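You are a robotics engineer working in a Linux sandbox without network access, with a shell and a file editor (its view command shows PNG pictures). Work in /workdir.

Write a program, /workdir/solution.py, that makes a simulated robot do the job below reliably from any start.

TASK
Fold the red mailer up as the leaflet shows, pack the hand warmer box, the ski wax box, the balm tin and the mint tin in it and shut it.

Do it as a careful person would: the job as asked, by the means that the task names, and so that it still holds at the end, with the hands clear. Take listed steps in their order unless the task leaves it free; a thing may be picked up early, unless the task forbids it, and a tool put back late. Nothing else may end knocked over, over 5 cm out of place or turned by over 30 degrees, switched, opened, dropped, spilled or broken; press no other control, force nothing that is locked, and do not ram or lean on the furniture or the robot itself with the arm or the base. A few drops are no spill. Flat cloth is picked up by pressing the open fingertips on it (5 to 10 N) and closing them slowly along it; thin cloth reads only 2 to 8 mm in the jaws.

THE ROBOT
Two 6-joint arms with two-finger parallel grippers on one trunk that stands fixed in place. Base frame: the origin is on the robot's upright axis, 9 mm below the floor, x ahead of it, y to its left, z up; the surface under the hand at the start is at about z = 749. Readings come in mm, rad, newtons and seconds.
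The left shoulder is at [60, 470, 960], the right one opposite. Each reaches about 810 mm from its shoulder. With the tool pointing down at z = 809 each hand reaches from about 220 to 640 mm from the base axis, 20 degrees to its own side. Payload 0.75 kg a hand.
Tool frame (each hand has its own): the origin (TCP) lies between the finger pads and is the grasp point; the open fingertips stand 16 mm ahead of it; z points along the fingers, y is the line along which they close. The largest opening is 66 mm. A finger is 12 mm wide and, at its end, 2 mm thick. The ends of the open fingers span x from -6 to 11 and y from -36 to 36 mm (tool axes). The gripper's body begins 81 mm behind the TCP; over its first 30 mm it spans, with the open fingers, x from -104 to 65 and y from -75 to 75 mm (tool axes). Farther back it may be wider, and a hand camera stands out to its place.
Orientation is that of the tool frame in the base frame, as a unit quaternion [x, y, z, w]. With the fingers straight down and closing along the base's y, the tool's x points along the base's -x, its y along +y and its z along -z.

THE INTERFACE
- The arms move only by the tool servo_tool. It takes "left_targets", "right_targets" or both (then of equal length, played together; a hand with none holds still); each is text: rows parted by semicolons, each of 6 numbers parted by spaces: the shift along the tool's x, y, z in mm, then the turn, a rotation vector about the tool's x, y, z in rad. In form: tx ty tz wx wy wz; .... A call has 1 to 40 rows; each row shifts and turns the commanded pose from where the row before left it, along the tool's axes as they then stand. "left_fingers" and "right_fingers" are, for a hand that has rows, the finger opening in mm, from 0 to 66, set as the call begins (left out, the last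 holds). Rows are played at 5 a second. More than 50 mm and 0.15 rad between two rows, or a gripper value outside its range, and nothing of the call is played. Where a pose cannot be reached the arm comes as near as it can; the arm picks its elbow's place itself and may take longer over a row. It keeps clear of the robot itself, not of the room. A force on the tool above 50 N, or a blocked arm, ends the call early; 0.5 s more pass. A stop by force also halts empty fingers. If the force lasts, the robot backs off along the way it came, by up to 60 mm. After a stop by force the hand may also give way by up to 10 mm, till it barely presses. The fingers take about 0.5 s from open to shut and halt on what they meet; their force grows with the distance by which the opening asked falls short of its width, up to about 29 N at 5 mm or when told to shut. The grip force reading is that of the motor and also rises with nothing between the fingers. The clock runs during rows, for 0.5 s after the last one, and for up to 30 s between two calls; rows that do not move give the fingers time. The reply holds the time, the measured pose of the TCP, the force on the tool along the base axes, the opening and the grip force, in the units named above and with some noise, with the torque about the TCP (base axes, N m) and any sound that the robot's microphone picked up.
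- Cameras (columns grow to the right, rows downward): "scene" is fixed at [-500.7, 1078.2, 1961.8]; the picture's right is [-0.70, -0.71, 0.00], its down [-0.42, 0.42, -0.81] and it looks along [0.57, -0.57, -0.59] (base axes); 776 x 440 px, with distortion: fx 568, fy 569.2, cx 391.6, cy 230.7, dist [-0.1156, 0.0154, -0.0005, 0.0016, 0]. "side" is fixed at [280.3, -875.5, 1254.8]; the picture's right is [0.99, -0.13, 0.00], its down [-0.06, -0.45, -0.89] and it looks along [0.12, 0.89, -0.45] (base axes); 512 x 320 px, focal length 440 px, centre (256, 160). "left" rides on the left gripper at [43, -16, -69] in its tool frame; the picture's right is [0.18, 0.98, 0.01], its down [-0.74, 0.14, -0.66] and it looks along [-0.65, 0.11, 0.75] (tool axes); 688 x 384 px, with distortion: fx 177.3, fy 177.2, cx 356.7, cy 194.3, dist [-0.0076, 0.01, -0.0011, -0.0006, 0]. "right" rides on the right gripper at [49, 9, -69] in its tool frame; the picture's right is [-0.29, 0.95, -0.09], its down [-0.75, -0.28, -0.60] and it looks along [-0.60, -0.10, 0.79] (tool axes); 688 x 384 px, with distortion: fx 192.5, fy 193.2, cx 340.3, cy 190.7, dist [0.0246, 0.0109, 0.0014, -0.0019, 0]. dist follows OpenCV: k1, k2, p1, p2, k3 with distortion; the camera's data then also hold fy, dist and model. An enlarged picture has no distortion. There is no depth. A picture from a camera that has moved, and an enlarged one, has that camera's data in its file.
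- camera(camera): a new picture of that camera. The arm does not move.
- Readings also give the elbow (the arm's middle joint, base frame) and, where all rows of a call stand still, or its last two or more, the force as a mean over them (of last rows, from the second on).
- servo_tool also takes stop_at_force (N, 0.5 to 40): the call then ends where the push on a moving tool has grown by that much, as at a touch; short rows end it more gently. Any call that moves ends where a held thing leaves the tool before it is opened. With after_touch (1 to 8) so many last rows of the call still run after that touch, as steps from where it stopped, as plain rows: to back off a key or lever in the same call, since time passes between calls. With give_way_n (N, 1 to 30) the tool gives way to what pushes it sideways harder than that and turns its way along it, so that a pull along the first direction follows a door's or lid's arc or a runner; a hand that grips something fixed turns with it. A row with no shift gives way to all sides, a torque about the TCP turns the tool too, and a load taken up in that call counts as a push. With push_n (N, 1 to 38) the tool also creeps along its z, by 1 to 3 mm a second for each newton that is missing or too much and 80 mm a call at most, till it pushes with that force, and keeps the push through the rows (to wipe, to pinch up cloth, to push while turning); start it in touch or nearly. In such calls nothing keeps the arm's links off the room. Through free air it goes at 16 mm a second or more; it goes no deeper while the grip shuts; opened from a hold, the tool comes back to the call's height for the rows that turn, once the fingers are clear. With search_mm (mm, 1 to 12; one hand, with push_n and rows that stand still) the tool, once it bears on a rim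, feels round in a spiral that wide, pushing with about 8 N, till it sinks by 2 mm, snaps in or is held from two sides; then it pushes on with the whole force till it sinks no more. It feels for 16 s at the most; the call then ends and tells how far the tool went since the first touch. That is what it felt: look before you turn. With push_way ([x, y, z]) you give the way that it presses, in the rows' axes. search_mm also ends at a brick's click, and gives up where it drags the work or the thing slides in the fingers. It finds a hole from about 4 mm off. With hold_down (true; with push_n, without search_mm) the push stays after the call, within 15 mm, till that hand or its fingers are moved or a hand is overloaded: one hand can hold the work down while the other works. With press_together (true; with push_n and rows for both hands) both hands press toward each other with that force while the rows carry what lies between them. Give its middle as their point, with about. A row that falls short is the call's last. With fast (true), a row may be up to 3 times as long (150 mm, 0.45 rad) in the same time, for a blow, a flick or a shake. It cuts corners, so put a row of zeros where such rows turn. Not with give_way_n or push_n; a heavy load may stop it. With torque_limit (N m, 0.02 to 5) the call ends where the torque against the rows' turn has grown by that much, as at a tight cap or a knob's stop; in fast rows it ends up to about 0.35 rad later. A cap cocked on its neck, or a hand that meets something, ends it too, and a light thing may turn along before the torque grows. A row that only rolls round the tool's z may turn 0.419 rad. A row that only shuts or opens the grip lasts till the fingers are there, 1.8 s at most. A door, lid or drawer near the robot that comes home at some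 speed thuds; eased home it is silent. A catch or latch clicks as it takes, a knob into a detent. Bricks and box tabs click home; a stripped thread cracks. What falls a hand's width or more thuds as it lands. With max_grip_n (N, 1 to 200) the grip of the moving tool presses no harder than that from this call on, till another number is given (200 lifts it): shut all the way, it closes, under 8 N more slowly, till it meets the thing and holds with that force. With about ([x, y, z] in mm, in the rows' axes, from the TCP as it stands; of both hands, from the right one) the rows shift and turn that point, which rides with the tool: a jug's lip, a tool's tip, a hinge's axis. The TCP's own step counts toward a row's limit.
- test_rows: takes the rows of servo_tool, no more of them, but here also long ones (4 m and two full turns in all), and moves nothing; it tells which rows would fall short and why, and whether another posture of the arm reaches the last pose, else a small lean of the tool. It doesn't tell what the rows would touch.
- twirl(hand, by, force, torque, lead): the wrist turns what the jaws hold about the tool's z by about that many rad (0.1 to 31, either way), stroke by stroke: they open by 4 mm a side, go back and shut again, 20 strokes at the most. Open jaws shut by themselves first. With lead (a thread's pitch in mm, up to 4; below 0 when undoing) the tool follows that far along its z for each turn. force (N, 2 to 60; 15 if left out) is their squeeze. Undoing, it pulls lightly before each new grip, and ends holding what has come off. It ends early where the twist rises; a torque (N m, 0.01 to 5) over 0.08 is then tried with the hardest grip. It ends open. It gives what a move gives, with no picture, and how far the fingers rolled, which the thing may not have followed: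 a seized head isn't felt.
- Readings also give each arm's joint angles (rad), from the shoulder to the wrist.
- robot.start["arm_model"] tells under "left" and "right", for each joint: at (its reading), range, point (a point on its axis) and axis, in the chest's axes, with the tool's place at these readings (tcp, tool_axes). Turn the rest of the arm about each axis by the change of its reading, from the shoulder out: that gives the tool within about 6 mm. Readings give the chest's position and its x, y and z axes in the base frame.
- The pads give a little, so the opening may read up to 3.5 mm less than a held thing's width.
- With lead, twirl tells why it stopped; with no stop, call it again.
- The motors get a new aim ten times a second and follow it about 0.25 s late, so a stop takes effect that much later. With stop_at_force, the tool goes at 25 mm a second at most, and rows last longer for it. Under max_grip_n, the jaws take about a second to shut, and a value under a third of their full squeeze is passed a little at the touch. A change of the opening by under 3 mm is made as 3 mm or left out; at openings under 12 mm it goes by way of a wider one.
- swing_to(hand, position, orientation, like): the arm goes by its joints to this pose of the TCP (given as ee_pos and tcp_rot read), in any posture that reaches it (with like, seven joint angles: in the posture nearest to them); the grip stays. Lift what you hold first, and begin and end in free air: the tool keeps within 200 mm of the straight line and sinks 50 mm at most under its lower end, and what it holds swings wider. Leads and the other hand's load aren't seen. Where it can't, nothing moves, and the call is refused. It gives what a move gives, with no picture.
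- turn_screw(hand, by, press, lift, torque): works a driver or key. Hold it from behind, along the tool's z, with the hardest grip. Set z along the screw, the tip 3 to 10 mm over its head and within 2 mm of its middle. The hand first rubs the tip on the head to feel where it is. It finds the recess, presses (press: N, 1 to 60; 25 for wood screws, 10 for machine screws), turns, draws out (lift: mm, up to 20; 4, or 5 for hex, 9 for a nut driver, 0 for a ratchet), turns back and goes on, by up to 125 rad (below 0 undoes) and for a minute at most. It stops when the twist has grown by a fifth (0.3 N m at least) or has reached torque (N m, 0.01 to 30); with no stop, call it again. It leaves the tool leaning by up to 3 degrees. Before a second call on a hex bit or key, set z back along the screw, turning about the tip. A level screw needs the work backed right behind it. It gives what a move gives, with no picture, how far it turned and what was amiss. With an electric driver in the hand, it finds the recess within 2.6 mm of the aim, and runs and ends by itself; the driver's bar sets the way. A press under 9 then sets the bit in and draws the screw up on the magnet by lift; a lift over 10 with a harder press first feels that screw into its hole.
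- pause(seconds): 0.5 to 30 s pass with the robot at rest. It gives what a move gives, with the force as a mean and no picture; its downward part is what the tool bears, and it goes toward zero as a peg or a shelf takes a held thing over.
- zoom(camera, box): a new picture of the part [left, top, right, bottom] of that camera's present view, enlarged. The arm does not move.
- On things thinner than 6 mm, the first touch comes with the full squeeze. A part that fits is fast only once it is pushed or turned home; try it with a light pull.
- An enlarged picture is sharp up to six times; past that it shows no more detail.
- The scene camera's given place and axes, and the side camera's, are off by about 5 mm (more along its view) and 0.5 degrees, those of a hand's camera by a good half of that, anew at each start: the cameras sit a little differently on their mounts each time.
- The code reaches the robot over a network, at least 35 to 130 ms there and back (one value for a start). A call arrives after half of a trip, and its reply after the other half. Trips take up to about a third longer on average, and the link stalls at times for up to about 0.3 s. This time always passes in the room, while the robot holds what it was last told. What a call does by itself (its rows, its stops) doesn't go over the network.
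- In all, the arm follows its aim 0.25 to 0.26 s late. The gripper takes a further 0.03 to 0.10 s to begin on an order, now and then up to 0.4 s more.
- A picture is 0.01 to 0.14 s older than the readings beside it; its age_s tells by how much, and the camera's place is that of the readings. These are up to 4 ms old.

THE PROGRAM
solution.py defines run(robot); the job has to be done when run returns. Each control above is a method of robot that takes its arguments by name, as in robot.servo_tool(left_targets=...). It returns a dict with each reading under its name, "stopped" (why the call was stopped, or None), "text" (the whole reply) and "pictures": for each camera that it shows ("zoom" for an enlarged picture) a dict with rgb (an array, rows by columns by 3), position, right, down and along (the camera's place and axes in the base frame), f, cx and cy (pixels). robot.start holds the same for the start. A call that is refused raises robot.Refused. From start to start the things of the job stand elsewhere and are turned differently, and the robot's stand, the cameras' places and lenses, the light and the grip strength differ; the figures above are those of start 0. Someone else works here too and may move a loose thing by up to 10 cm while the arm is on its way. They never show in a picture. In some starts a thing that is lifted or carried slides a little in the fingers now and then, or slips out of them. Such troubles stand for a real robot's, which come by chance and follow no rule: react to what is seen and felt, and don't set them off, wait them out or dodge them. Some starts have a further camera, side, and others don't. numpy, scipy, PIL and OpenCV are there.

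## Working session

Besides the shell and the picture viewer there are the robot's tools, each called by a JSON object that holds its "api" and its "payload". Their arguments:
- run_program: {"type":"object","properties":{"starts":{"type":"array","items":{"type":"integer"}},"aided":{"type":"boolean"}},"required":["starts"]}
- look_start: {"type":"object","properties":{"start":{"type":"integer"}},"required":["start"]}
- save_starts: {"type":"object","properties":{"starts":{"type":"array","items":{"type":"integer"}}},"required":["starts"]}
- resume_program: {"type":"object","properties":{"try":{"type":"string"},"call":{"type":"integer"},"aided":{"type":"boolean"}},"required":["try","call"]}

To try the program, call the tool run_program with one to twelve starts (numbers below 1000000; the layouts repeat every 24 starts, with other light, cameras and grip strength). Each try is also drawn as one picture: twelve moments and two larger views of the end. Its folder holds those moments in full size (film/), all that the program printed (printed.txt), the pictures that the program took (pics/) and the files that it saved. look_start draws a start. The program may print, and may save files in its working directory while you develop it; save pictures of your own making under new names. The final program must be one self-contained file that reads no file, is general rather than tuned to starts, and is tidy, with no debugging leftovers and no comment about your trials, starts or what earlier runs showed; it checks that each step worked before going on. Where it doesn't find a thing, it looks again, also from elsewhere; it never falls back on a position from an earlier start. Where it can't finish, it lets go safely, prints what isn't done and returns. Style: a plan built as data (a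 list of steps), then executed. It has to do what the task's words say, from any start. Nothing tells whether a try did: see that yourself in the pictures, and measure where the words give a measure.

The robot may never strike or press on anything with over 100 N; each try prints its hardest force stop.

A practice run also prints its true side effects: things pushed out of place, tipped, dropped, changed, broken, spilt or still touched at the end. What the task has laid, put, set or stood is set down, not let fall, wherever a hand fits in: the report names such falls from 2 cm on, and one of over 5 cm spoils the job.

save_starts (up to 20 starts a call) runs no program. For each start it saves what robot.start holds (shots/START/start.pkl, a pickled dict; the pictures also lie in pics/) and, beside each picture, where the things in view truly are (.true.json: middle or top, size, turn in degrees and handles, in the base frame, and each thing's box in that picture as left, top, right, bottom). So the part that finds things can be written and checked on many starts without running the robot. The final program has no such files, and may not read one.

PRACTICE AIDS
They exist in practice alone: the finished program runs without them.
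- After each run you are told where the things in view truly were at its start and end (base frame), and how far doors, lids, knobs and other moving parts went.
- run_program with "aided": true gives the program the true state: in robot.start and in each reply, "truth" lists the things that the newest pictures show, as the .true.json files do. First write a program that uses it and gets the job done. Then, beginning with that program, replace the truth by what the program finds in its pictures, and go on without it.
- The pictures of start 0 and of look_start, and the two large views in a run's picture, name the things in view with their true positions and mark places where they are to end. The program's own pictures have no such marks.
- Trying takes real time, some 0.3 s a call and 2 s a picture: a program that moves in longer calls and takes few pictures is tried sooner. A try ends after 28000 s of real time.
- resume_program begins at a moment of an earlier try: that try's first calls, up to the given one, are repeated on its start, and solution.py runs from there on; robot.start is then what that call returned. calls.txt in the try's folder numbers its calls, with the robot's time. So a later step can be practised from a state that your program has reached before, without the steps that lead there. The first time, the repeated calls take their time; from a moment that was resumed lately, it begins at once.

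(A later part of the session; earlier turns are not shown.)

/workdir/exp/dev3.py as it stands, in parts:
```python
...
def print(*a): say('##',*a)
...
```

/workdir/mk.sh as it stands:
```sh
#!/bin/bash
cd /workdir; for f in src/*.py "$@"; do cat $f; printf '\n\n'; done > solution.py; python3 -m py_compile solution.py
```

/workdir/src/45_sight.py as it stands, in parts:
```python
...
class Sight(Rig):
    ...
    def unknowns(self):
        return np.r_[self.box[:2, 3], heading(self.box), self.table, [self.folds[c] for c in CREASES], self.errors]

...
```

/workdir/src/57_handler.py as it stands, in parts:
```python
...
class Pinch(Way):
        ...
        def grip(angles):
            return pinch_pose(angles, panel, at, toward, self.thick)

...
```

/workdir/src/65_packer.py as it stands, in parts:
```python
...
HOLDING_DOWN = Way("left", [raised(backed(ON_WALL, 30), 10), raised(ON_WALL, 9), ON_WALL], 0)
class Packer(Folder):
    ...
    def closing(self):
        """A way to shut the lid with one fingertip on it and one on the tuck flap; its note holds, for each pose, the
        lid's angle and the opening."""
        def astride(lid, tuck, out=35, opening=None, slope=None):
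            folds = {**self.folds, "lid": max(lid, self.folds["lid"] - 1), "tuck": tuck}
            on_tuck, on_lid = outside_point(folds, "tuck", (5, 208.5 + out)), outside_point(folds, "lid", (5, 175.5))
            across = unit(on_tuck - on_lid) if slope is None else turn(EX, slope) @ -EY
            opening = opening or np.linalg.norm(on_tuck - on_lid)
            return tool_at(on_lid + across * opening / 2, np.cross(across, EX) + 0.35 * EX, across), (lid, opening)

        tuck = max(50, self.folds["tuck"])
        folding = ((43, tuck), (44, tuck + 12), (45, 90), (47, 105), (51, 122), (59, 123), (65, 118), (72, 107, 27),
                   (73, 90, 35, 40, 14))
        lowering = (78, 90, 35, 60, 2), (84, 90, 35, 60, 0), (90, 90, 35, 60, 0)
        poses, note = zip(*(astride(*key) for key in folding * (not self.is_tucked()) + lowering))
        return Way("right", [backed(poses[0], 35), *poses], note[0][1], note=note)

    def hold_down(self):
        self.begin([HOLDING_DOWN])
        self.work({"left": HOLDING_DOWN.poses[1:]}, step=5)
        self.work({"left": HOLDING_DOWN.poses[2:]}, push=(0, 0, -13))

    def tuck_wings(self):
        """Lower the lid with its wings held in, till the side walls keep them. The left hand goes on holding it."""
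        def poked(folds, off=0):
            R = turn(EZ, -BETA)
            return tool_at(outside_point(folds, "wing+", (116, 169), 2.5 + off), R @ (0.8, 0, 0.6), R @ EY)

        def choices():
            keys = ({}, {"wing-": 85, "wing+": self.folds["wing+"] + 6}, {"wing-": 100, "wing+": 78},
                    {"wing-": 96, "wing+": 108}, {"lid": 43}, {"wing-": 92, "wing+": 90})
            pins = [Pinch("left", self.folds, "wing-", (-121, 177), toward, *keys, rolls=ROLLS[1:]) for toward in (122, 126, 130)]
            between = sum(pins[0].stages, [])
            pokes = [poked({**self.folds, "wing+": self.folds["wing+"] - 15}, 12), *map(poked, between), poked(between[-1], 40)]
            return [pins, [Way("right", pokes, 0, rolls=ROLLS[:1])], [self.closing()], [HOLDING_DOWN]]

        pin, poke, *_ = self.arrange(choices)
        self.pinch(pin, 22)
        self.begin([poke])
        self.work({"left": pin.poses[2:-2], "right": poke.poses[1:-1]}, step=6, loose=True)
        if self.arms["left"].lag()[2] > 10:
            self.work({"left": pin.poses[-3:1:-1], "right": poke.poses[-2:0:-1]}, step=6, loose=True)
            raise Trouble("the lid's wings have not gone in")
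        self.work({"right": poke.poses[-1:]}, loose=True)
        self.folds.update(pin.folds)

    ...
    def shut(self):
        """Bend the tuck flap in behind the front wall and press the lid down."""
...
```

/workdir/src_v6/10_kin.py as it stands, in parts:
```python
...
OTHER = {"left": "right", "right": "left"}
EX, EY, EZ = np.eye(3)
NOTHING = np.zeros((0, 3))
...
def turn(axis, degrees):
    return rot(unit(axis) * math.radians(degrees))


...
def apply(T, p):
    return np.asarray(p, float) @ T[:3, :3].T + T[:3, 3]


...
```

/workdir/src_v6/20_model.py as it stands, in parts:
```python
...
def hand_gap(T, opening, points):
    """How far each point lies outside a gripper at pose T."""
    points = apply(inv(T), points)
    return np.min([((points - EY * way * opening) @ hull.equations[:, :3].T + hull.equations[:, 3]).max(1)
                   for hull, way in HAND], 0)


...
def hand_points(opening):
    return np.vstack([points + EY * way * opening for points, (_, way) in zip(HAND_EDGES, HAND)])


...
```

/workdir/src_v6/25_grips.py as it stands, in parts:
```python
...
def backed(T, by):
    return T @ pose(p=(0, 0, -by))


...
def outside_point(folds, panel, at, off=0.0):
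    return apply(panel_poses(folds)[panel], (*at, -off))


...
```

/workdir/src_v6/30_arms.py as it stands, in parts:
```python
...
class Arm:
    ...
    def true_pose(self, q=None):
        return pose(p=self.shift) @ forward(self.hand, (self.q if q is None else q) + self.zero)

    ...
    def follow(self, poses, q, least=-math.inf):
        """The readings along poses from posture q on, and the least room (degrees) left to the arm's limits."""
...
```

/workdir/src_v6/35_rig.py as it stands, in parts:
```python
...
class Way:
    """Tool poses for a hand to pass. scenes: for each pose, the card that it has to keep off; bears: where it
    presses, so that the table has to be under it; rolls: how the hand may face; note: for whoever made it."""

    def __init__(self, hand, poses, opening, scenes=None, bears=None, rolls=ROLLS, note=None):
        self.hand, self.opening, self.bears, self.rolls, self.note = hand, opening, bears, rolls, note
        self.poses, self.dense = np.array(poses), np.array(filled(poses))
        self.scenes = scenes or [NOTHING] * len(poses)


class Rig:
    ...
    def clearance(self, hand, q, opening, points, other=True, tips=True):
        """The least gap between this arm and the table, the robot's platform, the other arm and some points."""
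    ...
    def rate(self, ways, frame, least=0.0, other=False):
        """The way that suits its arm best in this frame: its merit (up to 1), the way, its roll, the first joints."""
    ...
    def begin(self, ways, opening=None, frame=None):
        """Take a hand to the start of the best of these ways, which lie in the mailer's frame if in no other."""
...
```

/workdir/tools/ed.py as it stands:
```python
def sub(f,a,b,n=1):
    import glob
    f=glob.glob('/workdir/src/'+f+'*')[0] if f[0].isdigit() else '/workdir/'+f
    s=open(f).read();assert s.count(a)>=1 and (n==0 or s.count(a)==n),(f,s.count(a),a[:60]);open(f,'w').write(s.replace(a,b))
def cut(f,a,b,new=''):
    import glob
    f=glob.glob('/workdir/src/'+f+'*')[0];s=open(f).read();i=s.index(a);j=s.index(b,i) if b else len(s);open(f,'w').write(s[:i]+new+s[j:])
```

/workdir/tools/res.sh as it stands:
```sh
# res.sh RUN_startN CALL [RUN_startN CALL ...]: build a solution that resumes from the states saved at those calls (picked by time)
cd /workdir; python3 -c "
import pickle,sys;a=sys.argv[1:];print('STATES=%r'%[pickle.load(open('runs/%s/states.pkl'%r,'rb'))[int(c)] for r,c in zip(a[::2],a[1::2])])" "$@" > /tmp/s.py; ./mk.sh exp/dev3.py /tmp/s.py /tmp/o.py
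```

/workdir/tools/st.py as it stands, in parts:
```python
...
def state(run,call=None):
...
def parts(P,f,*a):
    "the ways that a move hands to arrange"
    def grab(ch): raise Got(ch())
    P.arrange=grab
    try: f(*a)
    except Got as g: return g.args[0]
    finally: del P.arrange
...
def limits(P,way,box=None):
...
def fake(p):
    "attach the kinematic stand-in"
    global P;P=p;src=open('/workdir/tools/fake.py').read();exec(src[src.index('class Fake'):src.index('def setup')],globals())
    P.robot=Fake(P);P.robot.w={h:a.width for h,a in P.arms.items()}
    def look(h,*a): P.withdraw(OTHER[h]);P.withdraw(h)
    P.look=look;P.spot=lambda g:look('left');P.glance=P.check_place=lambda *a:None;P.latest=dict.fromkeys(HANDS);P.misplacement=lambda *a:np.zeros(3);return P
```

```bash
cd /workdir && cat t.sh; grep -n "BETA" src/*; ./t.sh <<'E'
for run,c in (('083_start29',869),('083_start31',805),('083_start30',820),('083_start35',832)):
    P=state(run,c);print(P.unknowns()[:3],P.folds['wing+'])
    for b in (0,35,50,60):
        BETA=b;ps=parts(P,P.tuck_wings);print(b,[round(float(P.rate(w,P.box,-2)[0]),2) for w in ps],limits(P,ps[1][0]))
E
```

```text
# t.sh < script : run an offline script with tools/st.py loaded
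cd /workdir; export OMP_NUM_THREADS=1 OPENBLAS_NUM_THREADS=1; f=$(mktemp /tmp/tXXXX.py); (echo "exec(open('/workdir/tools/st.py').read())"; cat) > $f; timeout 560 python3 -u $f "$@"
src/65_packer.py:103:            R = turn(EZ, -BETA)
[ 458.9  -45.6 -110.1] 57.26246692706037
0 [0.82, 0.96, 0.95, 0.95] r n21 r0 sing 29@14 j5 33@20 j1 44@14 | r0 sing 33@14 j1 42@16 reach 149@11
35 [0.82, 0.14, 0.95, 0.95] r n21 r0 j5 -1@0 sing 10@11 plat 112@20 | r0 j3 3@0 sing 15@11 plat 127@20
50 [0.82, 0.95, 0.95, 0.95] r n21 r0 sing 25@0 j1 42@16 plat 97@20 | r0 sing 20@0 j5 22@20 plat 80@20
60 [0.82, 0.96, 0.95, 0.95] r n21 r0 sing 34@0 j1 40@16 plat 90@20 | r0 sing 30@0 j5 30@20 j1 40@16
[ 414.9  -19.2 -112.2] 54.94506053346482
0 [0.38, 0.96, 0.96, 0.92] r n21 r0 sing 24@12 j3 42@19 j1 49@14 | r0 j5 20@20 sing 24@12 plat 138@20
35 [0.38, 0.95, 0.96, 0.92] r n21 r0 sing 18@0 plat 26@20 j3 35@0 | r0 j5 17@20 sing 18@0 plat 23@20
50 [0.38, -0.13, 0.96, 0.92] r n21 r0 plat -2@20 sing 31@0 j1 43@16 | r0 plat -5@20 sing 30@0 j5 31@20
60 [0.38, -0.45, 0.96, 0.92] r n21 r0 plat -8@20 j1 40@16 sing 41@0 | r0 plat -10@20 j5 37@20 j1 40@16
[ 443.2  -78.9 -114.7] 56.63487881652654
0 [0.54, 0.96, 0.96, 0.93] r n21 r0 sing 32@12 j2 41@20 j1 46@16 | r0 j5 20@20 sing 28@12 plat 162@20
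35 [0.54, 0.6, 0.96, 0.93] r n21 r0 j3 11@0 sing 21@11 plat 66@20 | r0 j5 6@20 sing 17@11 plat 52@20
50 [0.54, 0.95, 0.96, 0.93] r n21 r0 sing 31@0 j2 42@20 plat 42@20 | r0 j5 20@20 sing 27@0 plat 27@20
60 [0.54, 0.95, 0.96, 0.93] r n21 r0 sing 39@0 plat 39@20 j1 43@16 | r0 plat 25@20 j5 27@20 sing 35@0
[ 455.4  -52.7 -112. ] 57.85684152035732
0 [0.78, 0.95, 0.93, 0.95] r n21 r0 sing 30@14 j5 34@20 j1 46@14 | r0 sing 28@14 j1 44@16 reach 156@11
35 [0.78, 0.48, 0.93, 0.95] r n21 r0 j3 9@0 sing 13@11 plat 86@20 | r0 j5 2@0 sing 14@11 plat 90@20
50 [0.78, 0.95, 0.93, 0.95] r n21 r0 sing 24@0 j1 43@16 j2 48@20 | r0 j5 20@20 sing 25@0 plat 64@20
60 [0.78, 0.95, 0.93, 0.95] r n21 r0 sing 34@0 j1 41@16 plat 54@20 | r0 j5 28@20 sing 35@0 j1 45@12
```

```bash
cd /workdir && cat > /tmp/o.py <<'E'
STOP_AFTER=1
BETA=50
E
tools/res.sh 083_start29 869
```

```text
(no output)
```

{"api": "resume_program", "payload": {"try": "083_start29", "call": 868, "aided": true}}

```text
start 29: the program ran to its end; ended at 1519 s after 16 calls; force stops 0; side effects: post box right dust is still touched; post box left dust is still touched; picture: runs/085_start29/film.png
truly, at the start (base frame, mm): red mailer middle [324.0, 19.0, 746.0], turned -79.0 degrees; hand warmer box middle [589.0, -208.0, 752.0], turned -122.0 degrees; red mailer inside top [328.0, 20.0, 747.0], turned -79.0 degrees; ski wax box middle [378.0, 308.0, 753.0], turned -149.0 degrees; balm tin middle [228.0, 253.0, 753.0], turned 87.0 degrees; mint tin middle [310.0, -273.0, 752.0], turned 116.0 degrees; red mailer left back ear middle [381.0, 145.0, 746.0], turned to 0.0 degrees (shut 90.0, open 0.0); red mailer left inner wall middle [289.0, 202.0, 746.0], turned to -0.0 degrees (shut 90.0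, open 0.0); red mailer left wall top middle [295.0, 171.0, 746.0], turned to -0.0 degrees (shut 90.0, open 0.0); red mailer left outer wall middle [301.0, 140.0, 746.0], turned to -0.0 degrees (shut 90.0, open 0.0); red mailer left lid wing middle [462.0, 150.0, 746.0], turned to 0.0 degrees (shut 90.0, open 0.0); red mailer left front ear middle [225.0, 115.0, 746.0], turned to -0.0 degrees (shut 90.0, open 0.0); red mailer back wall middle [403.0, 34.0, 746.0], turned to -0.0 degrees (shut 90.0, open 0.0); red mailer right front ear middle [267.0, -106.0, 746.0], turned to -0.0 degrees (shut 90.0, open 0.0); red mailer lid middle [481.0, 49.0, 746.0], turned to -0.0 degrees (shut 90.0, open 0.0); red mailer right outer wall middle [347.0, -101.0, 746.0], turned to -0.0 degrees (shut 90.0, open 0.0)
truly, at the end (base frame, mm): red mailer middle [467.0, -51.0, 747.0], turned -109.0 degrees; hand warmer box middle [480.0, -23.0, 757.0], turned -20.0 degrees; red mailer inside top [471.0, -52.0, 749.0], turned -109.0 degrees; ski wax box middle [465.0, -86.0, 757.0], turned -21.0 degrees; balm tin middle [481.0, -26.0, 774.0], turned -177.0 degrees; mint tin middle [459.0, -85.0, 774.0], turned 159.0 degrees; red mailer right lid wing middle [462.0, -150.0, 853.0], turned to 51.6 degrees (shut 90.0, open 0.0); red mailer left lid wing middle [524.0, 29.0, 854.0], turned to 53.9 degrees (shut 90.0, open 0.0); red mailer right wall top middle [437.0, -136.0, 804.0], turned to 94.8 degrees (shut 90.0, open 0.0); red mailer left wall top middle [496.0, 35.0, 805.0], turned to 90.7 degrees (shut 90.0, open 0.0); red mailer right outer wall middle [436.0, -139.0, 776.0], turned to 89.5 degrees (shut 90.0, open 0.0); red mailer right inner wall middle [438.0, -132.0, 776.0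], turned to 84.5 degrees (shut 90.0, open 0.0); red mailer left outer wall middle [498.0, 38.0, 777.0], turned to 89.5 degrees (shut 90.0, open 0.0); red mailer left inner wall middle [495.0, 31.0, 777.0], turned to 88.6 degrees (shut 90.0, open 0.0); red mailer left back ear middle [524.0, 25.0, 775.0], turned to 89.4 degrees (shut 90.0, open 0.0); red mailer left front ear middle [469.0, 44.0, 775.0], turned to 89.4 degrees (shut 90.0, open 0.0)
truly, parts that move: red mailer left back ear turns from 90 (shut) to 0 (open) degrees: 0 at the start, 0 to 89.4 on the way, 89.4 at the end; red mailer left inner wall turns from 90 (shut) to 0 (open) degrees: -0 at the start, -0 to 88.6 on the way, 88.6 at the end; red mailer left wall top turns from 90 (shut) to 0 (open) degrees: -0 at the start, -0 to 90.7 on the way, 90.7 at the end; red mailer left outer wall turns from 90 (shut) to 0 (open) degrees: -0 at the start, -0 to 89.5 on the way, 89.5 at the end; red mailer left lid wing turns from 90 (shut) to 0 (open) degrees: 0 at the start, 0 to 96.7 on the way, 53.9 at the end; red mailer left front ear turns from 90 (shut) to 0 (open) degrees: -0 at the start, -0 to 89.4 on the way, 89.4 at the end; red mailer back wall turns from 90 (shut) to 0 (open) degrees: -0 at the start, -0 to 89.9 on the way, 89.9 at the end; red mailer right front ear turns from 90 (shut) to 0 (open) degrees: -0 at the start, -0 to -0 on the way, -0 at the end
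```

```bash
cd /workdir && d=$(ls -d runs/*_start29 | tail -1); echo $d; grep -v moved $d/log.txt | cut -c1-130 | sed -n '3,9p;$p'
```

```text
runs/085_start29
   pinch c879 l -1,1,-1 w1.9  
  LAG left [ -62.   48.  101.  131.   60. -157.] [ 1.  -1.3 -1.2 -1.3  0.3  0.2] [4.2 1.9 4.3]
  LAG right [  57.   26.  121. -116.   33.  -35.] [-0.9 -1.1 -0.1 -0.3  0.8  0.1] [3.1 0.9 6.6]
   tuck_ c884 l -8,11,19 w2.4 r 0,10,13 w6.5 d12,-5,-1 lid=26 t+=96 i+=83 w+=65 w-=97
   tuck_ c885 l -4,0,-4 w2.4 r 1,1,-4 w2.4 d1,-10,-1 lid=6 tuck=56 i+=84 w+=52 w-=54
## While trying to shut the lid: the lid's wings have not gone in.
## at [('shut', 1971), ('tuck_wings', 1950)] c885
## stop
```

```bash
cd /workdir && python3 - <<'E'
import sys;sys.path.insert(0,'tools')
from ed import *
sub('65','''        self.begin([poke])''','''        self.grip("right", 0)
        self.begin([poke])''')
E
tools/res.sh 083_start29 869
```

```text
(no output)
```

{"api": "resume_program", "payload": {"try": "083_start29", "call": 868, "aided": true}}

```text
start 29: the program ran to its end; ended at 2058 s after 319 calls; force stops 0; side effects: none; picture: runs/086_start29/film.png
truly, at the start (base frame, mm): red mailer middle [324.0, 19.0, 746.0], turned -79.0 degrees; hand warmer box middle [589.0, -208.0, 752.0], turned -122.0 degrees; red mailer inside top [328.0, 20.0, 747.0], turned -79.0 degrees; ski wax box middle [378.0, 308.0, 753.0], turned -149.0 degrees; balm tin middle [228.0, 253.0, 753.0], turned 87.0 degrees; mint tin middle [310.0, -273.0, 752.0], turned 116.0 degrees; red mailer left back ear middle [381.0, 145.0, 746.0], turned to 0.0 degrees (shut 90.0, open 0.0); red mailer left inner wall middle [289.0, 202.0, 746.0], turned to -0.0 degrees (shut 90.0, open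 0.0); red mailer left wall top middle [295.0, 171.0, 746.0], turned to -0.0 degrees (shut 90.0, open 0.0); red mailer left outer wall middle [301.0, 140.0, 746.0], turned to -0.0 degrees (shut 90.0, open 0.0); red mailer left lid wing middle [462.0, 150.0, 746.0], turned to 0.0 degrees (shut 90.0, open 0.0); red mailer left front ear middle [225.0, 115.0, 746.0], turned to -0.0 degrees (shut 90.0, open 0.0); red mailer back wall middle [403.0, 34.0, 746.0], turned to -0.0 degrees (shut 90.0, open 0.0); red mailer right front ear middle [267.0, -106.0, 746.0], turned to -0.0 degrees (shut 90.0, open 0.0); red mailer lid middle [481.0, 49.0, 746.0], turned to -0.0 degrees (shut 90.0, open 0.0); red mailer right outer wall middle [347.0, -101.0, 746.0], turned to -0.0 degrees (shut 90.0, open 0.0)
truly, at the end (base frame, mm): red mailer middle [454.0, -77.0, 746.0], turned -108.0 degrees; hand warmer box middle [456.0, -55.0, 755.0], turned -20.0 degrees; balm tin middle [453.0, -57.0, 772.0], turned -179.0 degrees; mint tin middle [422.0, -113.0, 773.0], turned 159.0 degrees; red mailer right wall top middle [426.0, -163.0, 804.0], turned to 90.7 degrees (shut 90.0, open 0.0); red mailer right lid wing middle [425.0, -155.0, 811.0], turned to 88.1 degrees (shut 90.0, open 0.0); red mailer right outer wall middle [425.0, -166.0, 775.0], turned to 89.5 degrees (shut 90.0, open 0.0); leaflet middle [655.0, 332.0, 877.0], turned -72.0 degrees; red mailer tuck flap middle [396.0, -59.0, 848.0], turned to 45.9 degrees (shut 90.0, open 0.0); red mailer lid middle [461.0, -80.0, 829.0], turned to 58.0 degrees (shut 90.0, open 0.0); red mailer front wall middle [405.0, -62.0, 774.0], turned to 90.8 degrees (shut 90.0, open 0.0); red mailer back wall middle [502.0, -93.0, 775.0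], turned to 91.2 degrees (shut 90.0, open 0.0)
truly, parts that move: red mailer left back ear turns from 90 (shut) to 0 (open) degrees: 0 at the start, 0 to 0 on the way, 0 at the end; red mailer left inner wall turns from 90 (shut) to 0 (open) degrees: -0 at the start, -0 to 88.6 on the way, 84.3 at the end; red mailer left wall top turns from 90 (shut) to 0 (open) degrees: -0 at the start, -0 to 95 on the way, 94.9 at the end; red mailer left outer wall turns from 90 (shut) to 0 (open) degrees: -0 at the start, -0 to 89.6 on the way, 89.5 at the end; red mailer left lid wing turns from 90 (shut) to 0 (open) degrees: 0 at the start, 0 to 92.6 on the way, 88.1 at the end; red mailer left front ear turns from 90 (shut) to 0 (open) degrees: -0 at the start, -0 to 89.5 on the way, 89.5 at the end; red mailer back wall turns from 90 (shut) to 0 (open) degrees: -0 at the start, -0 to 91.3 on the way, 91.2 at the end; red mailer right front ear turns from 90 (shut) to 0 (open) degrees: -0 at the start, -0 to 89.5 on the way, 89.4 at the end
```

```bash
cd /workdir && d=$(ls -d runs/*_start29 | tail -1); echo $d; grep -v moved $d/log.txt | cut -c1-130 | sed -n '3,9p;$p'
```

```text
runs/086_start29
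   pinch c879 l 0,1,0 w1.9  
   tuck_ c880 r 1,-1,0 w0.0  
   tuck_ c882 l 1,4,5 w1.9 r 1,0,-3 w0.0 d-2,-6,0 tilt2 lid=38 w+=93 w-=93
   tuck_ c883 r -1,0,0 w0.0 d-2,-5,1 tilt2 w+=87
   shut c887 r 2,2,3 w60.9  tuck=62
   let_g c888 l 0,4,4 w12.1  w-=88
   let_g c889 l -1,1,-2 w11.9  lid=40
## Not done: shut the lid.
```

```bash
cd /workdir && d=runs/086_start29; sed 's/moved \(....\).*in box/\1/' $d/log.txt | cut -c1-120 | sed -n '8,125p' | tr -s ' ' | tr '\n' ';'
```

```text
 mint [37.2 2.9 28.4]; tuck_ c882 l 1,4,5 w1.9 r 1,0,-3 w0.0 d-2,-6,0 tilt2 lid=38 w+=93 w-=93; tuck_ c883 r -1,0,0 w0.0 d-2,-5,1 tilt2 w+=87; shut c887 r 2,2,3 w60.9 tuck=62; let_g c888 l 0,4,4 w12.1 w-=88; let_g c889 l -1,1,-2 w11.9 lid=40; shut c890 l 1,1,0 w11.9 ; hold_ c894 l 0,1,1 w0.0 ; hold_ c895 l 1,2,1 w0.0 ; shut c896 r 1,1,2 w60.9 ; shut c897 r 0,0,1 w58.0 lid=45 tuck=68; shut c898 r -2,-2,3 w50.7 tuck=87 t-=95 i-=84; shut c899 r -4,-3,5 w42.7 d0,-3,0 lid=47 tuck=99; hand [-28.1 2.9 10.4]; ski [36. 8.9 11.4]; balm [-25.5 4.8 27.4]; mint [38. 2.2 28.4]; shut c900 r -3,-3,5 w35.0 d-1,-10,-3 lid=53 tuck=107; shut c901 r -2,-2,6 w35.5 d-1,-11,-4 lid=59 tuck=104; shut c902 r -2,-2,6 w35.7 d-1,-11,-4 ; shut c903 r -2,-2,6 w36.2 d-1,-11,-4 ; shut c904 r -3,3,12 w37.6 d0,-12,-4 ; shut c905 r -3,3,12 w37.4 d0,-12,-4 ; shut c906 r -1,-2,8 w38.8 d0,-12,-4 lid=70 tuck=83; shut c907 r 2,-2,-9 w41.1 d0,-12,-4 lid=83 tuck=59 w+=89; hand [-27.8 2. 10.4]; ski [36.6 7. 11.4]; balm [-25.2 3.8 27.4]; mint [37.6 0. 28.4]; shut c908 r 2,3,-7 w60.5 d0,-9,-3 lid=85 tuck=53; shut c909 r 2,4,-2 w60.5 d1,-8,-3 F=91 tuck=47; shut c910 r -1,5,5 w60.2 d3,-9,-3 lid=87 tuck=37; shut c911 r -1,5,5 w60.2 d3,-9,-3 ; shut c912 l -1,-1,-1 w0.0 d3,-9,-3 ; hand [-27.6 2.7 10.4]; ski [36.8 7. 11.4]; balm [-24.8 3.8 27.4]; mint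 [38.3 0.1 28.4]; shut c914 r 1,2,-2 w60.2 lid=58 tuck=46;# shut c923 t1574 v1:2 cpu1 (458 -44 -110) d0,-2,0 lid=61 tuck=44 w+=90 t-=90/95 w-=87; glance v3; pinch c928 r 0,1,-1 w26.0 ; pinch c929 r -1,0,-2 w1.9 d1,-4,0 lid=60 tuck=43; hold_ c931 l 0,-1,0 w0.0 d1,-4,0 ; hold_ c932 l 0,1,-1 w0.0 d1,-4,0 ; lead_ c933 r -1,-2,4 w1.9 d-1,-5,0 lid=-8 tuck=48 w+=57 w-=56; lead_ c935 r 0,-1,2 w1.9 d-1,-4,0 lid=1; reope c936 l 0,-1,-3 w0.0 d-1,-4,0 ; let_g c937 r 0,-2,3 w25.8 d-1,-6,-1 lid=8; let_g c938 r 2,-1,0 w25.8 d-1,-6,-1 ;# reopen c949 t1625 v4:2 cpu1 (464 -46 -109) d0,1,0 lid=8 tuck=53/49 w+=58 t-=90/95 i-=90/84 w-=55; glance v6; pinch c955 l 0,0,-1 w21.9 ; pinch c956 l 0,1,-1 w1.9 ; tuck_ c957 r 1,0,0 w0.0 ; tuck_ c960 l 0,0,2 w1.9 r 0,1,-1 w0.0 lid=41 w+=92 w-=92; tuck_ c961 r 0,0,0 w0.0 w+=87; shut c965 r 2,0,0 w62.7 tuck=60; let_g c966 l -1,0,1 w12.1 w-=88; let_g c967 l 0,1,0 w11.7 d0,3,0 ; shut c968 l 0,1,0 w11.7 d0,3,0 ; hold_ c973 l 0,1,2 w0.0 d0,3,0 ; hold_ c974 l 1,1,0 w0.0 d0,3,0 ; shut c975 r 1,-1,0 w62.7 d0,3,0 ; shut c976 r -1,-1,0 w58.8 d0,3,0 lid=46 tuck=66; shut c977 r -3,-3,2 w50.7 lid=49 tuck=85; hand [-26.7 -0.5 10.4]; ski [38.8 1.4 11.4]; balm [-23.8 0.3 27.4]; mint [39.5 -5.6 28.4]; shut c978 r -2,-2,2 w44.4 d0,-9,-5 lid=53 tuck=87; hand [-27.3 -0.7 10.4]; ski [38.5 0.7 11.4]; balm [-24.5 0.8 27.4]; mint [38.9 -7.4 28.4]; shut c979 r 0,-2,1 w35.0 d-1,-16,-9 lid=60 tuck=92; shut c980 r -2,-2,0 w34.9 d-1,-18,-10 lid=66 tuck=88; shut c981 r -2,-1,1 w38.1 d-1,-19,-10 lid=70 tuck=84; shut c982 r -3,0,2 w38.2 d-1,-19,-10 lid=74 tuck=71; shut c983 r -3,1,3 w41.5 d-1,-19,-10 tuck=59; shut c984 r -3,1,3 w41.3 d-1,-19,-10 ; shut c985 r -3,1,0 w41.1 d-1,-19,-10 lid=77; ski [39.6 0.6 11.4]; mint [40.2 -7.5 28.4]; shut c986 r 1,1,0 w60.4 d0,-15,-8 lid=81; shut c987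 r 1,2,1 w60.4 d0,-15,-8 lid=85 tuck=56; shut c988 r 1,3,6 w60.2 d0,-15,-8 tuck=46; shut c989 r -1,3,6 w60.0 d2,-16,-8 lid=86 tuck=43; shut c990 r -1,3,5 w60.2 d2,-16,-8 ; shut c991 r 0,3,5 w60.0 d2,-16,-8 tuck=40; shut c992 l 1,0,-2 w0.0 d2,-16,-9 tuck=38; hand [-26.5 -0.5 10.4]; ski [39. -0.9 11.4]; balm [-23.5 0.1 27.4]; mint [39.7 -8.9 28.4]; shut c994 r -1,3,-3 w60.2 d1,-11,-7 lid=58 tuck=46;# shut c1003 t1716 v7:2 cpu1 (472 -47 -102) d0,-3,0 lid=60 tuck=45 w+=85/88 t-=90/95 i-=90/84 w-=93/88; glance v9; pinch c1009 r -1,0,1 w26.0 ; pinch c1010 r -1,0,1 w1.9 ; hold_ c1012 l -1,0,0 w0.0 ; hold_ c1013 l 0,0,-1 w0.0 ; lead_ c1014 r -3,-2,4 w1.9 d0,-5,-1 B=88 lid=-8 tuck=48 w+=58 w-=56; lead_ c1016 r -2,-3,2 w1.9 d0,-4,0 lid=2; reope c1017 l 0,-1,-1 w0.0 d0,-4,0 ; let_g c1018 r -2,-3,2 w25.8 d1,-6,-1 lid=9; let_g c1019 r 1,-2,-1 w25.8 d1,-6,-1 ;# reopen c1029 t1772 v10:2 cpu1 (481 -46 -101) d-1,3,0 lid=11 tuck=47 w+=59 t-=90/95 w-=58; glance v12; pinch c1036 l 0,1,-2 w21.9 ; pinch c1037 l -1,1,-2 w1.9 w-=57; tuck_ c1038 r 1,-1,1 w0.0 ; tuck_ c1041 l -1,1,1 w1.9 r 0,0,-3 w0.0 lid=40 w+=92 w-=92; tuck_ c1042 r 0,-1,1 w0.0 w+=87; shut c1046 r 1,1,1 w62.7 B=91 tuck=60; let_g c1047 l -1,1,1 w11.7 w-=87; let_g c1048 l 1,0,-2 w11.7 ; shut c1049 l 2,1,-1 w11.7 ;
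```

```bash
cd /workdir && for d in runs/08[13]_start*; do echo -n "${d#*start}: "; awk '/hold_/{f++} f>=2 && /^   shut/{print; n++} n>=9{exit}' $d/log.txt | sed -n '3,8p' | sed 's/ *shut c[0-9]* r //; s/w[0-9.]* //; s/ [tiwFB][+-]*=[0-9]*//g; s/lid=/L/; s/tuck=/T/' | tr -s ' ' | tr '\n' '|'; echo; done; cat src/30_arms.py
```

```text
18: -1,0,5 d3,-4,-1 T82|-3,-3,6 d3,-4,-1 T95|-3,-5,2 d3,-4,-1 L55 T115|-3,-6,1 d3,-4,-1 L62|-3,-4,4 d3,-4,-1 L65 T110|-2,-5,1 d3,-4,-1 |
19: -3,-1,3 d4,-3,-1 T85|-3,-3,5 d4,-3,-1 T97|-4,-3,3 d4,-3,-1 L50 T116|-4,-3,4 d4,-3,-1 L56|-3,-3,2 d4,-3,-1 |-3,-5,0 d4,-3,-1 L60 T115|
20: -2,-1,5 d5,-2,-1 T88|-3,-2,6 d5,-2,-1 L46 T103|-3,-3,3 d5,-2,-1 L51 T122|-4,-2,2 d5,-2,-1 L59|-4,-3,2 d5,-2,-1 |-4,-3,2 d5,-2,-1 |
21: -2,-1,5 T83|-3,-2,5 L46 T98|-4,-5,3 L51 T116|-5,-4,4 L58 T118|-3,-5,2 |-3,-5,1 L59 T116|
22: -2,0,5 T83|-2,-1,4 L49 T100|-2,-3,4 L52 T116|-4,-3,3 L60 T118|-3,-3,1 L61|-4,-4,2 L66 T114|
23: 
25: -1,0,3 d3,-3,0 T84|-1,-3,2 d3,-3,0 L50 T99|-1,-5,2 d3,-3,0 L55 T116|-1,-4,2 d3,-3,0 L62 T118|-2,-3,1 d3,-3,0 L68 T113|-2,-3,4 d3,-3,0 L70 T103|
27: -2,-1,5 d4,2,0 T88|-3,-2,6 d4,2,0 L48 T102|-3,-3,6 d4,-2,-2 L51 T112|-3,-4,3 d4,-4,-3 L60|-3,-3,2 d3,-4,-3 T111|-2,-2,1 d3,-4,-3 L66 T108|
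28: -1,-1,5 T86|-2,-2,5 L48 T101|-3,-5,1 L52 T118|-4,-5,3 L59|-3,-5,0 |-3,-2,1 L66 T129|
32: -2,-3,4 d4,3,-2 T85|-2,-4,4 d4,1,-2 L50 T98|-2,-2,1 d4,-8,-5 L56 T107|-2,-3,1 d5,-9,-5 L63|-1,0,1 d4,-11,-6 L67 T104|0,1,3 d4,-10,-6 L72 T103|
23: -1,-1,3 d6,1,-2 L46 T90|-2,-2,3 d7,-5,-4 L49 T97|-1,-1,4 d8,-10,-6 L53 T109|-1,-1,2 d7,-13,-7 L62|-2,0,2 d7,-14,-8 L66 T104|-1,1,1 d7,-14,-8 |
24: -1,-2,3 d4,-3,0 T84|-1,-3,4 d4,-3,0 L49 T98|-2,-3,4 d4,-4,0 L52 T117|-2,-3,2 d4,-4,0 L60|-2,-3,2 d4,-4,0 |-2,-3,2 d4,-4,0 L64 T114|
26: -1,-1,2 d4,-4,-1 T85|-3,-3,4 d4,-4,-1 L47 T99|-3,-5,4 d4,-4,-1 L52 T114|-3,-5,3 d4,-4,-1 L60 T116|-2,-5,1 d4,-4,-1 |-1,-3,2 d4,-4,-1 L65 T113|
29: 
30: -2,0,5 d7,-4,-2 T83|-2,-2,6 d7,-4,-2 L49 T96|-2,-5,1 d7,-4,-2 L55 T116|-2,-5,1 d7,-4,-2 L62 T118|-2,-4,1 d7,-4,-2 L68 T111|-2,-2,6 d7,-4,-2 T104|
31: -1,-1,3 T89|-2,-3,4 L47 T102|-3,-2,5 d1,-5,-1 L50 T116|-4,-2,5 d1,-5,-1 L59|-3,-4,2 d1,-5,-1 L61 T114|-2,-2,0 d1,-6,-2 L67 T109|
33: -1,-1,2 T87|-1,-2,4 L49 T99|-2,-6,3 L53 T112|-2,-4,1 L61 T116|-3,-3,1 L65 T114|-2,0,5 L68 T105|
34: -2,-1,4 T85|-3,-2,6 L48 T99|-5,-3,7 T116|-5,-2,6 L57 T121|-5,-4,5 |-4,-5,3 L60|
35: -2,-1,3 T88|-2,-3,3 d3,-2,-1 L48 T101|-2,-3,1 d3,-7,-3 L54 T114|-2,-3,4 d3,-7,-3 L60|-1,-3,2 d2,-9,-4 T112|-1,-3,2 d2,-9,-4 L62|
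36: -2,0,3 d3,-4,-1 T83|-3,-3,5 d3,-4,-1 L48 T95|-4,-6,4 d3,-4,-1 L52 T113|-4,-5,3 d3,-4,-1 L59 T115|-3,-5,3 d3,-4,-1 |-3,-6,2 d3,-4,-1 T113|
# ---------------------------------------------------------------- moving the arms

class Trouble(Exception):
    """A step did not work."""


class NoWay(Trouble):
    """An arm cannot get somewhere; it has not moved."""


class Slipped(Trouble):
    """A move was stopped because what the fingers touched has left them."""


JOINT_AXES = (2, 1, 1, 2, 1, 2)
STIFFNESS = vec(55, 240, 280, 80, 120, 15) * 1e3     # of the joints, N mm / rad
MASSES = ((1, (10, 0, 200), 0.8), (2, (0, 0, 105), 0.32), (3, (0, 0, 51), 0.41), (4, (0, 0, 46), 0.115),
          (5, (-10, 0, 115), 0.6))


class Arm:
    """One arm: its readings, its command, and the errors between its readings and its true pose."""

    def __init__(self, hand, reply):
        self.hand = hand
        self.zero = np.zeros(6)      # true joint angles less the read ones
        self.shift = np.zeros(3)     # true place of the shoulder less the nominal one
        self.way = np.zeros(6)       # the way that each joint moved last
        self.read(reply)
        self.rest_here()

    def read(self, reply):
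        self.q = read_joints(self.hand, reply)
        self.width = reply[self.hand + "_gripper_width"]
        self.force = np.array(reply[self.hand + "_force"], float)

    def rest_here(self):
        self.aim, self.passed, self.order = self.q.copy(), self.q.copy(), self.q.copy()
        self.command = forward(self.hand, self.q)

    def true_pose(self, q=None):
        return pose(p=self.shift) @ forward(self.hand, (self.q if q is None else q) + self.zero)

    def lag(self):
        """How far the fingertips are from their aim."""
        return tip_of(self.true_pose()) - tip_of(self.true_pose(self.aim))

    def readings_for(self, T, near):
        q, spare = joints_for(self.hand, pose(p=-self.shift) @ T, near + self.zero)
        return q - self.zero, spare

    def trail(self, q):
        """Reading less command: weight pulls each joint down, and friction leaves it behind."""
        frames = links(self.hand, q)
        load = np.zeros(6)
        for k, middle, mass in MASSES:
            p = apply(frames[k], middle)
            load[:k + 1] += [T[:3, a] @ np.cross(p - T[:3, 3], -EZ * mass * 9.81e-3)
                             for T, a in zip(frames[:k + 1], JOINT_AXES)]
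        sag = vec(0, 0.3, 0, 0, 0, 0) + vec(0, 0.145, 0.12, 0.7, 0.4, 0) * load
        lag = vec(0.13, 0.62 + 0.075 * abs(load[1]), 0.35, 0.17, 0.2, 0.17)
        return np.radians(sag - self.way * lag)

    def give(self, q, push):
        """How far each joint gives when the fingertips push with this force."""
        frames = links(self.hand, q + self.zero)
        tip = apply(frames[-1], TIP)
        return np.array([T[:3, a] @ np.cross(tip - T[:3, 3], push) for T, a in zip(frames, JOINT_AXES)]) / STIFFNESS

    def lead(self, aim):
        """The joint command that brings the readings to aim."""
        moving = np.abs(aim - self.passed) > 0.0012
        self.way[moving] = np.sign(aim - self.passed)[moving]
        self.passed[moving] = aim[moving]
        self.order[moving] = (aim - self.trail(aim))[moving]
        self.aim = aim
        return self.order

    def rows(self, aims, push):
        rows = []
        for aim in aims:
            step = inv(self.command) @ forward(self.hand, self.lead(aim) + self.give(aim, push))
            row = np.r_[step[:3, 3], rotvec(step[:3, :3])]
            row = np.round(row / max(1, np.linalg.norm(row[:3]) / 49.5, np.linalg.norm(row[3:]) / 0.149), 5)
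            self.command = self.command @ pose(rot(row[3:]), row[:3])
            rows.append(" ".join("%.5f" % x for x in row))
        return ";".join(rows)

    def off_platform(self, q):
        corners = apply(forward(self.hand, q), HAND_CORNERS)
        return np.maximum(corners[:, 0] - 180, corners[:, 2] - 850).min()

    def follow(self, poses, q, least=-math.inf):
        """The readings along poses from posture q on, and the least room (degrees) left to the arm's limits."""
        path, room = [], 90.0
        for T in poses:
            q, spare = self.readings_for(T, q)
            path.append(q)
            room = min(room, (spare - 3) / 1.5, np.degrees(np.minimum(q - JOINT_LOW, JOINT_HIGH - q)).min(),
                       math.degrees(abs(q[4])) * 1.2 - 6, 2 * self.off_platform(q))
            if room < least:
                break
        return path, room

    def postures(self, poses, least=-math.inf):
        """For each wrist posture at the first pose: the room left along the poses, and the joint angles."""
        q = self.readings_for(poses[0], self.aim)[0] + self.zero
        starts = [wrap(a - self.zero) for a in (q, flipped(q))]
        return [(self.follow(poses, q, least)[1], q) for q in starts]
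```

```bash
cd /workdir && python3 - <<'E'
import sys;sys.path.insert(0,'tools')
from ed import *
sub('65','''            R = turn(EZ, -BETA)
''','''            """The finger's flank meets the wing's edge; a push on its face would spin the mailer."""
            R = turn(EZ, -50)
''')
sub('65','''outside_point(folds, "tuck", (5, 208.5 + out)), outside_point(folds, "lid", (5, 175.5))''','''outside_point(folds, "tuck", (XC, 208.5 + out)), outside_point(folds, "lid", (XC, 175.5))''')
E
./t.sh <<'E'
for run,c in (('083_start29',869),('083_start31',805),('083_start30',820),('083_start35',832)):
    for XC in (5,-30,-45,-55):
        P=state(run,c)
        ps=parts(P,P.tuck_wings);print(XC,[round(float(P.rate(w,P.box,-2)[0]),2) for w in ps],limits(P,ps[2][0]),end=' ')
        fake(P);G=[];pl=P.play
        def play(aims,*a,**k):
            pl(aims,*a,**k);r,l=P.arms['right'],P.arms['left'];G.append(round(hand_gap(r.true_pose(),r.width,apply(l.true_pose(),hand_points(l.width))).min()))
        P.play=play
        try: P.shut();print('gap',min(G),np.argmin(G),len(G))
        except Trouble as e: print(e)
E
```

```text
5 [0.82, 0.95, 0.95, 0.95] r n18 r0 j1 26@2 reach 37@0 sing 39@11 gap 48 8 29
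-30 [0.82, 0.95, 0.93, 0.95] r n18 r0 reach 18@0 j1 18@2 sing 44@11 | r1 j5 -25@10 j1 20@2 reach 21@0 no posture of the arm has room for this
-45 [0.82, 0.95, 0.48, 0.95] r n18 r0 reach 9@0 j1 14@2 sing 47@11 | r1 j5 -23@10 reach 12@0 j1 15@2 no posture of the arm has room for this
-55 [0.82, 0.95, 0.19, 0.95] r n18 r0 reach 4@0 j1 10@2 sing 49@11 | r1 j5 -21@10 reach 7@0 j1 12@2 no posture of the arm has room for this
5 [0.38, -0.13, 0.96, 0.92] r n17 r0 j1 31@2 sing 42@11 reach 50@0 gap 48 14 35
-30 [0.38, -0.13, 0.96, 0.92] r n17 r0 j1 24@2 reach 29@2 sing 48@11 | r1 j5 -27@9 reach 33@2 sing 47@11 no posture of the arm has room for this
-45 [0.38, -0.13, 0.96, 0.92] r n17 r0 reach 20@2 j1 20@2 sing 51@11 | r1 j5 -25@9 reach 23@2 sing 50@11 no posture of the arm has room for this
-55 [0.38, -0.13, 0.75, 0.92] r n17 r0 reach 14@2 j1 17@2 sing 53@11 | r1 j5 -23@9 reach 17@2 sing 52@11 no posture of the arm has room for this
5 [0.54, 0.95, 0.96, 0.93] r n18 r0 j1 35@2 sing 36@12 reach 64@0 gap 48 8 29
-30 [0.54, 0.95, 0.96, 0.93] r n18 r0 j1 28@2 sing 41@12 reach 44@0 no posture of the arm has room for this
-45 [0.54, 0.95, 0.96, 0.93] r n18 r0 j1 25@2 reach 35@0 sing 44@12 no posture of the arm has room for this
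-55 [0.54, 0.95, 0.96, 0.93] r n18 r0 j1 23@2 reach 29@0 sing 46@12 | r1 j5 -28@10 reach 32@0 sing 45@12 no posture of the arm has room for this
5 [0.78, 0.95, 0.93, 0.95] r n18 r0 j1 29@2 sing 37@11 reach 43@0 gap 48 8 29
-30 [0.78, 0.95, 0.93, 0.95] r n18 r0 j1 21@2 reach 23@0 sing 43@11 no posture of the arm has room for this
-45 [0.78, 0.95, 0.76, 0.95] r n18 r0 reach 15@0 j1 17@2 sing 45@11 | r1 j5 -28@10 reach 18@0 sing 44@11 no posture of the arm has room for this
-55 [0.78, 0.95, 0.46, 0.95] r n18 r0 reach 9@0 j1 14@2 sing 47@11 | r1 j5 -26@10 reach 12@0 j1 16@2 no posture of the arm has room for this
```

```bash
cd /workdir && ./t.sh <<'E'
import traceback
for run,c in (('083_start29',869),('083_start30',820)):
    for XC in (5,-30,-45):
        P=state(run,c);fake(P);be=P.begin
        def begin(ways,*a,**k):
            w=ways[0]
            if w.note or w is HOLDING_DOWN:
                arm=P.arms[w.hand];_,_,roll,q=P.rate(ways,P.box);o=P.arms[OTHER[w.hand]]
                print(XC,w.hand,[(round(P.clearance(w.hand,at,w.opening,NOTHING)),round(hand_gap(arm.true_pose(at),w.opening,apply(o.true_pose(),hand_points(o.width))).min())) for at in arm.follow(P.box@w.poses@roll,q)[0]])
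            return be(ways,*a,**k)
        P.begin=begin
        try: P.shut()
        except Trouble as e: print(e)
E
```

```text
5 right [(138, 69), (53, 53), (52, 52), (47, 47), (35, 35), (19, 19), (0, 0), (-2, -2), (0, 0), (8, 8), (10, 10), (9, 9), (7, 7)]
5 left [(59, 87), (45, 81), (36, 85)]
-30 right [(57, 57), (28, 28), (20, 20), (20, 20), (16, 16), (15, 15), (-1, -1), (-12, -12), (-8, -8), (7, 7), (7, 7), (7, 7), (6, 6)]
no posture of the arm has room for this
-45 right [(53, 53), (23, 23), (14, 14), (10, 10), (4, 4), (0, 0), (-1, -1), (-11, -11), (-6, -6), (0, 0), (0, 0), (0, 0), (0, 0)]
no posture of the arm has room for this
5 right [(65, 65), (53, 53), (51, 51), (42, 42), (30, 30), (13, 13), (-1, -1), (-2, -2), (-2, -2), (4, 4), (6, 6), (6, 6), (4, 4)]
5 left [(59, 87), (45, 81), (36, 85)]
-30 right [(52, 52), (25, 25), (20, 20), (17, 17), (16, 16), (13, 13), (-11, -11), (-11, -11), (-12, -12), (3, 3), (4, 4), (4, 4), (3, 3)]
no posture of the arm has room for this
-45 right [(49, 49), (20, 20), (11, 11), (7, 7), (4, 4), (0, 0), (-11, -11), (-11, -11), (-10, -10), (0, 0), (0, 0), (0, 0), (0, 0)]
no posture of the arm has room for this
```

```bash
cd /workdir && python3 - <<'E'
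import sys;sys.path.insert(0,'tools')
from ed import *
sub('65','XC','-40',2)
sub('65','''        return Way("right", [backed(poses[0], 35), *poses], note[0][1], note=note)''','''        return Way("right", [backed(poses[0], 35), *poses], note[0][1], [NOTHING] * 2, note=note)''')
sub('65','''        """A way to shut the lid with one fingertip on it and one on the tuck flap; its note holds, for each pose, the
        lid's angle and the opening."""''','''        """A way to shut the lid with one fingertip on it and one on the tuck flap, near the wall that is held down;
        its note holds, for each pose, the lid's angle and the opening."""''')
sub('35','''scenes: for each pose, the card that it has to keep off; bears: where it
    presses,''','''scenes: for each pose to be checked, the card to keep off; bears: where it
    presses,''')
sub('65','push=(0, 0, -13)','push=(0, 0, -15)')
E
tools/res.sh 083_start29 869 083_start23 $(grep -B8 -m1 'tuck_ ' runs/083_start23/log.txt | grep '^# ' | tail -1 | sed 's/.* c\([0-9]*\) t.*/\1/'); grep -B12 -m1 'tuck_ ' runs/083_start23/log.txt | grep '^# '
```

```text
# shift c831 t1424 v126:2 cpu1 (447 -63 -113) d2,-1,0 
```

{"api": "resume_program", "payload": {"try": "083_start29", "call": 868, "aided": true}}

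```text
start 29: the program ran to its end; ended at 1582 s after 57 calls; force stops 0; side effects: none; picture: runs/087_start29/film.png
truly, at the start (base frame, mm): red mailer middle [324.0, 19.0, 746.0], turned -79.0 degrees; hand warmer box middle [589.0, -208.0, 752.0], turned -122.0 degrees; red mailer inside top [328.0, 20.0, 747.0], turned -79.0 degrees; ski wax box middle [378.0, 308.0, 753.0], turned -149.0 degrees; balm tin middle [228.0, 253.0, 753.0], turned 87.0 degrees; mint tin middle [310.0, -273.0, 752.0], turned 116.0 degrees; red mailer left back ear middle [381.0, 145.0, 746.0], turned to 0.0 degrees (shut 90.0, open 0.0); red mailer left inner wall middle [289.0, 202.0, 746.0], turned to -0.0 degrees (shut 90.0, open 0.0); red mailer left wall top middle [295.0, 171.0, 746.0], turned to -0.0 degrees (shut 90.0, open 0.0); red mailer left outer wall middle [301.0, 140.0, 746.0], turned to -0.0 degrees (shut 90.0, open 0.0); red mailer left lid wing middle [462.0, 150.0, 746.0], turned to 0.0 degrees (shut 90.0, open 0.0); red mailer left front ear middle [225.0, 115.0, 746.0], turned to -0.0 degrees (shut 90.0, open 0.0); red mailer back wall middle [403.0, 34.0, 746.0], turned to -0.0 degrees (shut 90.0, open 0.0); red mailer right front ear middle [267.0, -106.0, 746.0], turned to -0.0 degrees (shut 90.0, open 0.0); red mailer lid middle [481.0, 49.0, 746.0], turned to -0.0 degrees (shut 90.0, open 0.0); red mailer right outer wall middle [347.0, -101.0, 746.0], turned to -0.0 degrees (shut 90.0, open 0.0)
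truly, at the end (base frame, mm): red mailer middle [460.0, -53.0, 746.0], turned -107.0 degrees; hand warmer box middle [471.0, -28.0, 755.0], turned -17.0 degrees; red mailer inside top [464.0, -54.0, 747.0], turned -107.0 degrees; ski wax box middle [459.0, -91.0, 756.0], turned -17.0 degrees; balm tin middle [471.0, -31.0, 772.0], turned -174.0 degrees; mint tin middle [452.0, -90.0, 773.0], turned 163.0 degrees; red mailer right wall top middle [434.0, -140.0, 804.0], turned to 91.3 degrees (shut 90.0, open 0.0); red mailer right outer wall middle [433.0, -143.0, 775.0], turned to 89.5 degrees (shut 90.0, open 0.0); leaflet middle [655.0, 332.0, 877.0], turned -72.0 degrees; red mailer right inner wall middle [435.0, -136.0, 775.0], turned to 88.0 degrees (shut 90.0, open 0.0); red mailer right lid wing middle [437.0, -132.0, 780.0], turned to 88.9 degrees (shut 90.0, open 0.0); red mailer lid middle [461.0, -53.0, 801.0], turned to 91.4 degrees (shut 90.0, open 0.0)
truly, parts that move: red mailer left back ear turns from 90 (shut) to 0 (open) degrees: 0 at the start, 0 to 0 on the way, 0 at the end; red mailer left inner wall turns from 90 (shut) to 0 (open) degrees: -0 at the start, -0 to 88.6 on the way, 84.4 at the end; red mailer left wall top turns from 90 (shut) to 0 (open) degrees: -0 at the start, -0 to 94.9 on the way, 94.9 at the end; red mailer left outer wall turns from 90 (shut) to 0 (open) degrees: -0 at the start, -0 to 89.5 on the way, 89.5 at the end; red mailer left lid wing turns from 90 (shut) to 0 (open) degrees: 0 at the start, 0 to 92.7 on the way, 88.9 at the end; red mailer left front ear turns from 90 (shut) to 0 (open) degrees: -0 at the start, -0 to -0 on the way, -0 at the end; red mailer back wall turns from 90 (shut) to 0 (open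) degrees: -0 at the start, -0 to 91.3 on the way, 91.2 at the end; red mailer right front ear turns from 90 (shut) to 0 (open) degrees: -0 at the start, -0 to -0 on the way, -0 at the end
```

```bash
cd /workdir && cat > y.sh <<'E'
# y.sh [FROM TO]: the latest run's log, compact
cd /workdir; d=$(ls -d runs/*_start* | tail -1); echo $d; sed 's/moved \(....\).*in box/\1/' $d/log.txt | cut -c1-120 | sed -n "${1:-3},${2:-50}p" | tr -s ' ' | tr '\n' ';'
E
chmod +x y.sh; ./y.sh
```

```text
runs/087_start29
 pinch c879 l 0,1,-1 w1.9 ; tuck_ c880 r 0,-1,0 w0.0 ; hand [-27.6 2.7 11.4]; ski [35.8 9.8 12.4]; balm [-24.8 3.8 28.4]; mint [37.6 2. 29.4]; tuck_ c882 l 1,4,6 w1.9 r 1,1,-2 w0.0 d-1,-7,0 tilt3 lid=38 w+=94 w-=92; tuck_ c883 r -1,0,1 w0.0 d-2,-6,0 tilt3 w+=87; hand [-28. 3.2 10.4]; ski [35.3 11.4 11.4]; shut c887 r 2,4,4 w60.9 tuck=64; let_g c888 l 1,3,4 w12.1 lid=40 w-=88; let_g c889 l -1,0,-3 w11.9 ; shut c890 l 0,1,0 w11.9 ; hold_ c895 l 0,1,2 w0.0 ; hold_ c896 l 1,2,1 w0.0 t-=93 i-=86; shut c897 r 1,1,1 w60.9 t-=94 i-=85; shut c898 r 0,0,3 w58.0 lid=44 tuck=69; shut c899 r -3,-3,6 w50.3 tuck=88; ski [35.5 10.8 11.4]; shut c900 r -3,-4,5 w42.8 lid=48 tuck=99; hand [-28.5 2.9 10.4]; ski [35.6 10.2 11.4]; balm [-25.7 3.9 27.4]; mint [37.3 2.3 28.4]; shut c901 r -3,-5,5 w35.4 d0,-8,-1 lid=53 tuck=108 w-=89; shut c902 r -2,-3,5 w32.8 d0,-9,-2 lid=60 tuck=112; TEXT ['stopped in row 2 (right hand): the held thing left the tool']; hand [-27.5 3.7 10.4]; balm [-24.6 4.6 27.4]; shut c906 r -1,1,1 w34.5 d-1,-15,-1 lid=64 tuck=107; shut c907 r -2,2,0 w37.9 d0,-16,-1 lid=68 tuck=104 w+=88; hand [-27.5 3.2 10.4]; ski [36. 9.2 11.4]; balm [-24.7 4.2 27.4]; mint [37.3 2.3 28.4]; shut c908 r 0,0,-1 w37.7 d-1,-13,-1 lid=76 tuck=101; shut c909 r 0,0,-1 w41.0 d-2,-12,-1 ; hand [-28.1 2.9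 10.4]; ski [36.6 10.2 11.4]; balm [-24.3 4.1 27.4]; mint [37.7 3.2 28.4]; shut c910 r 0,1,0 w60.0 d-1,-6,-3 lid=79 tuck=98; shut c911 r 0,2,0 w60.0 d-1,-6,-3 lid=85 tuck=94; shut c912 r 0,2,0 w60.0 d-1,-6,-3 lid=91 tuck=88; shut c913 r 1,2,0 w59.8 d-1,-6,-3 ; shut c914 l 1,1,-3 w0.0 d-1,-6,-3 ; shut c916 r 0,2,-3 w59.8 d-3,-4,-3 ;
```

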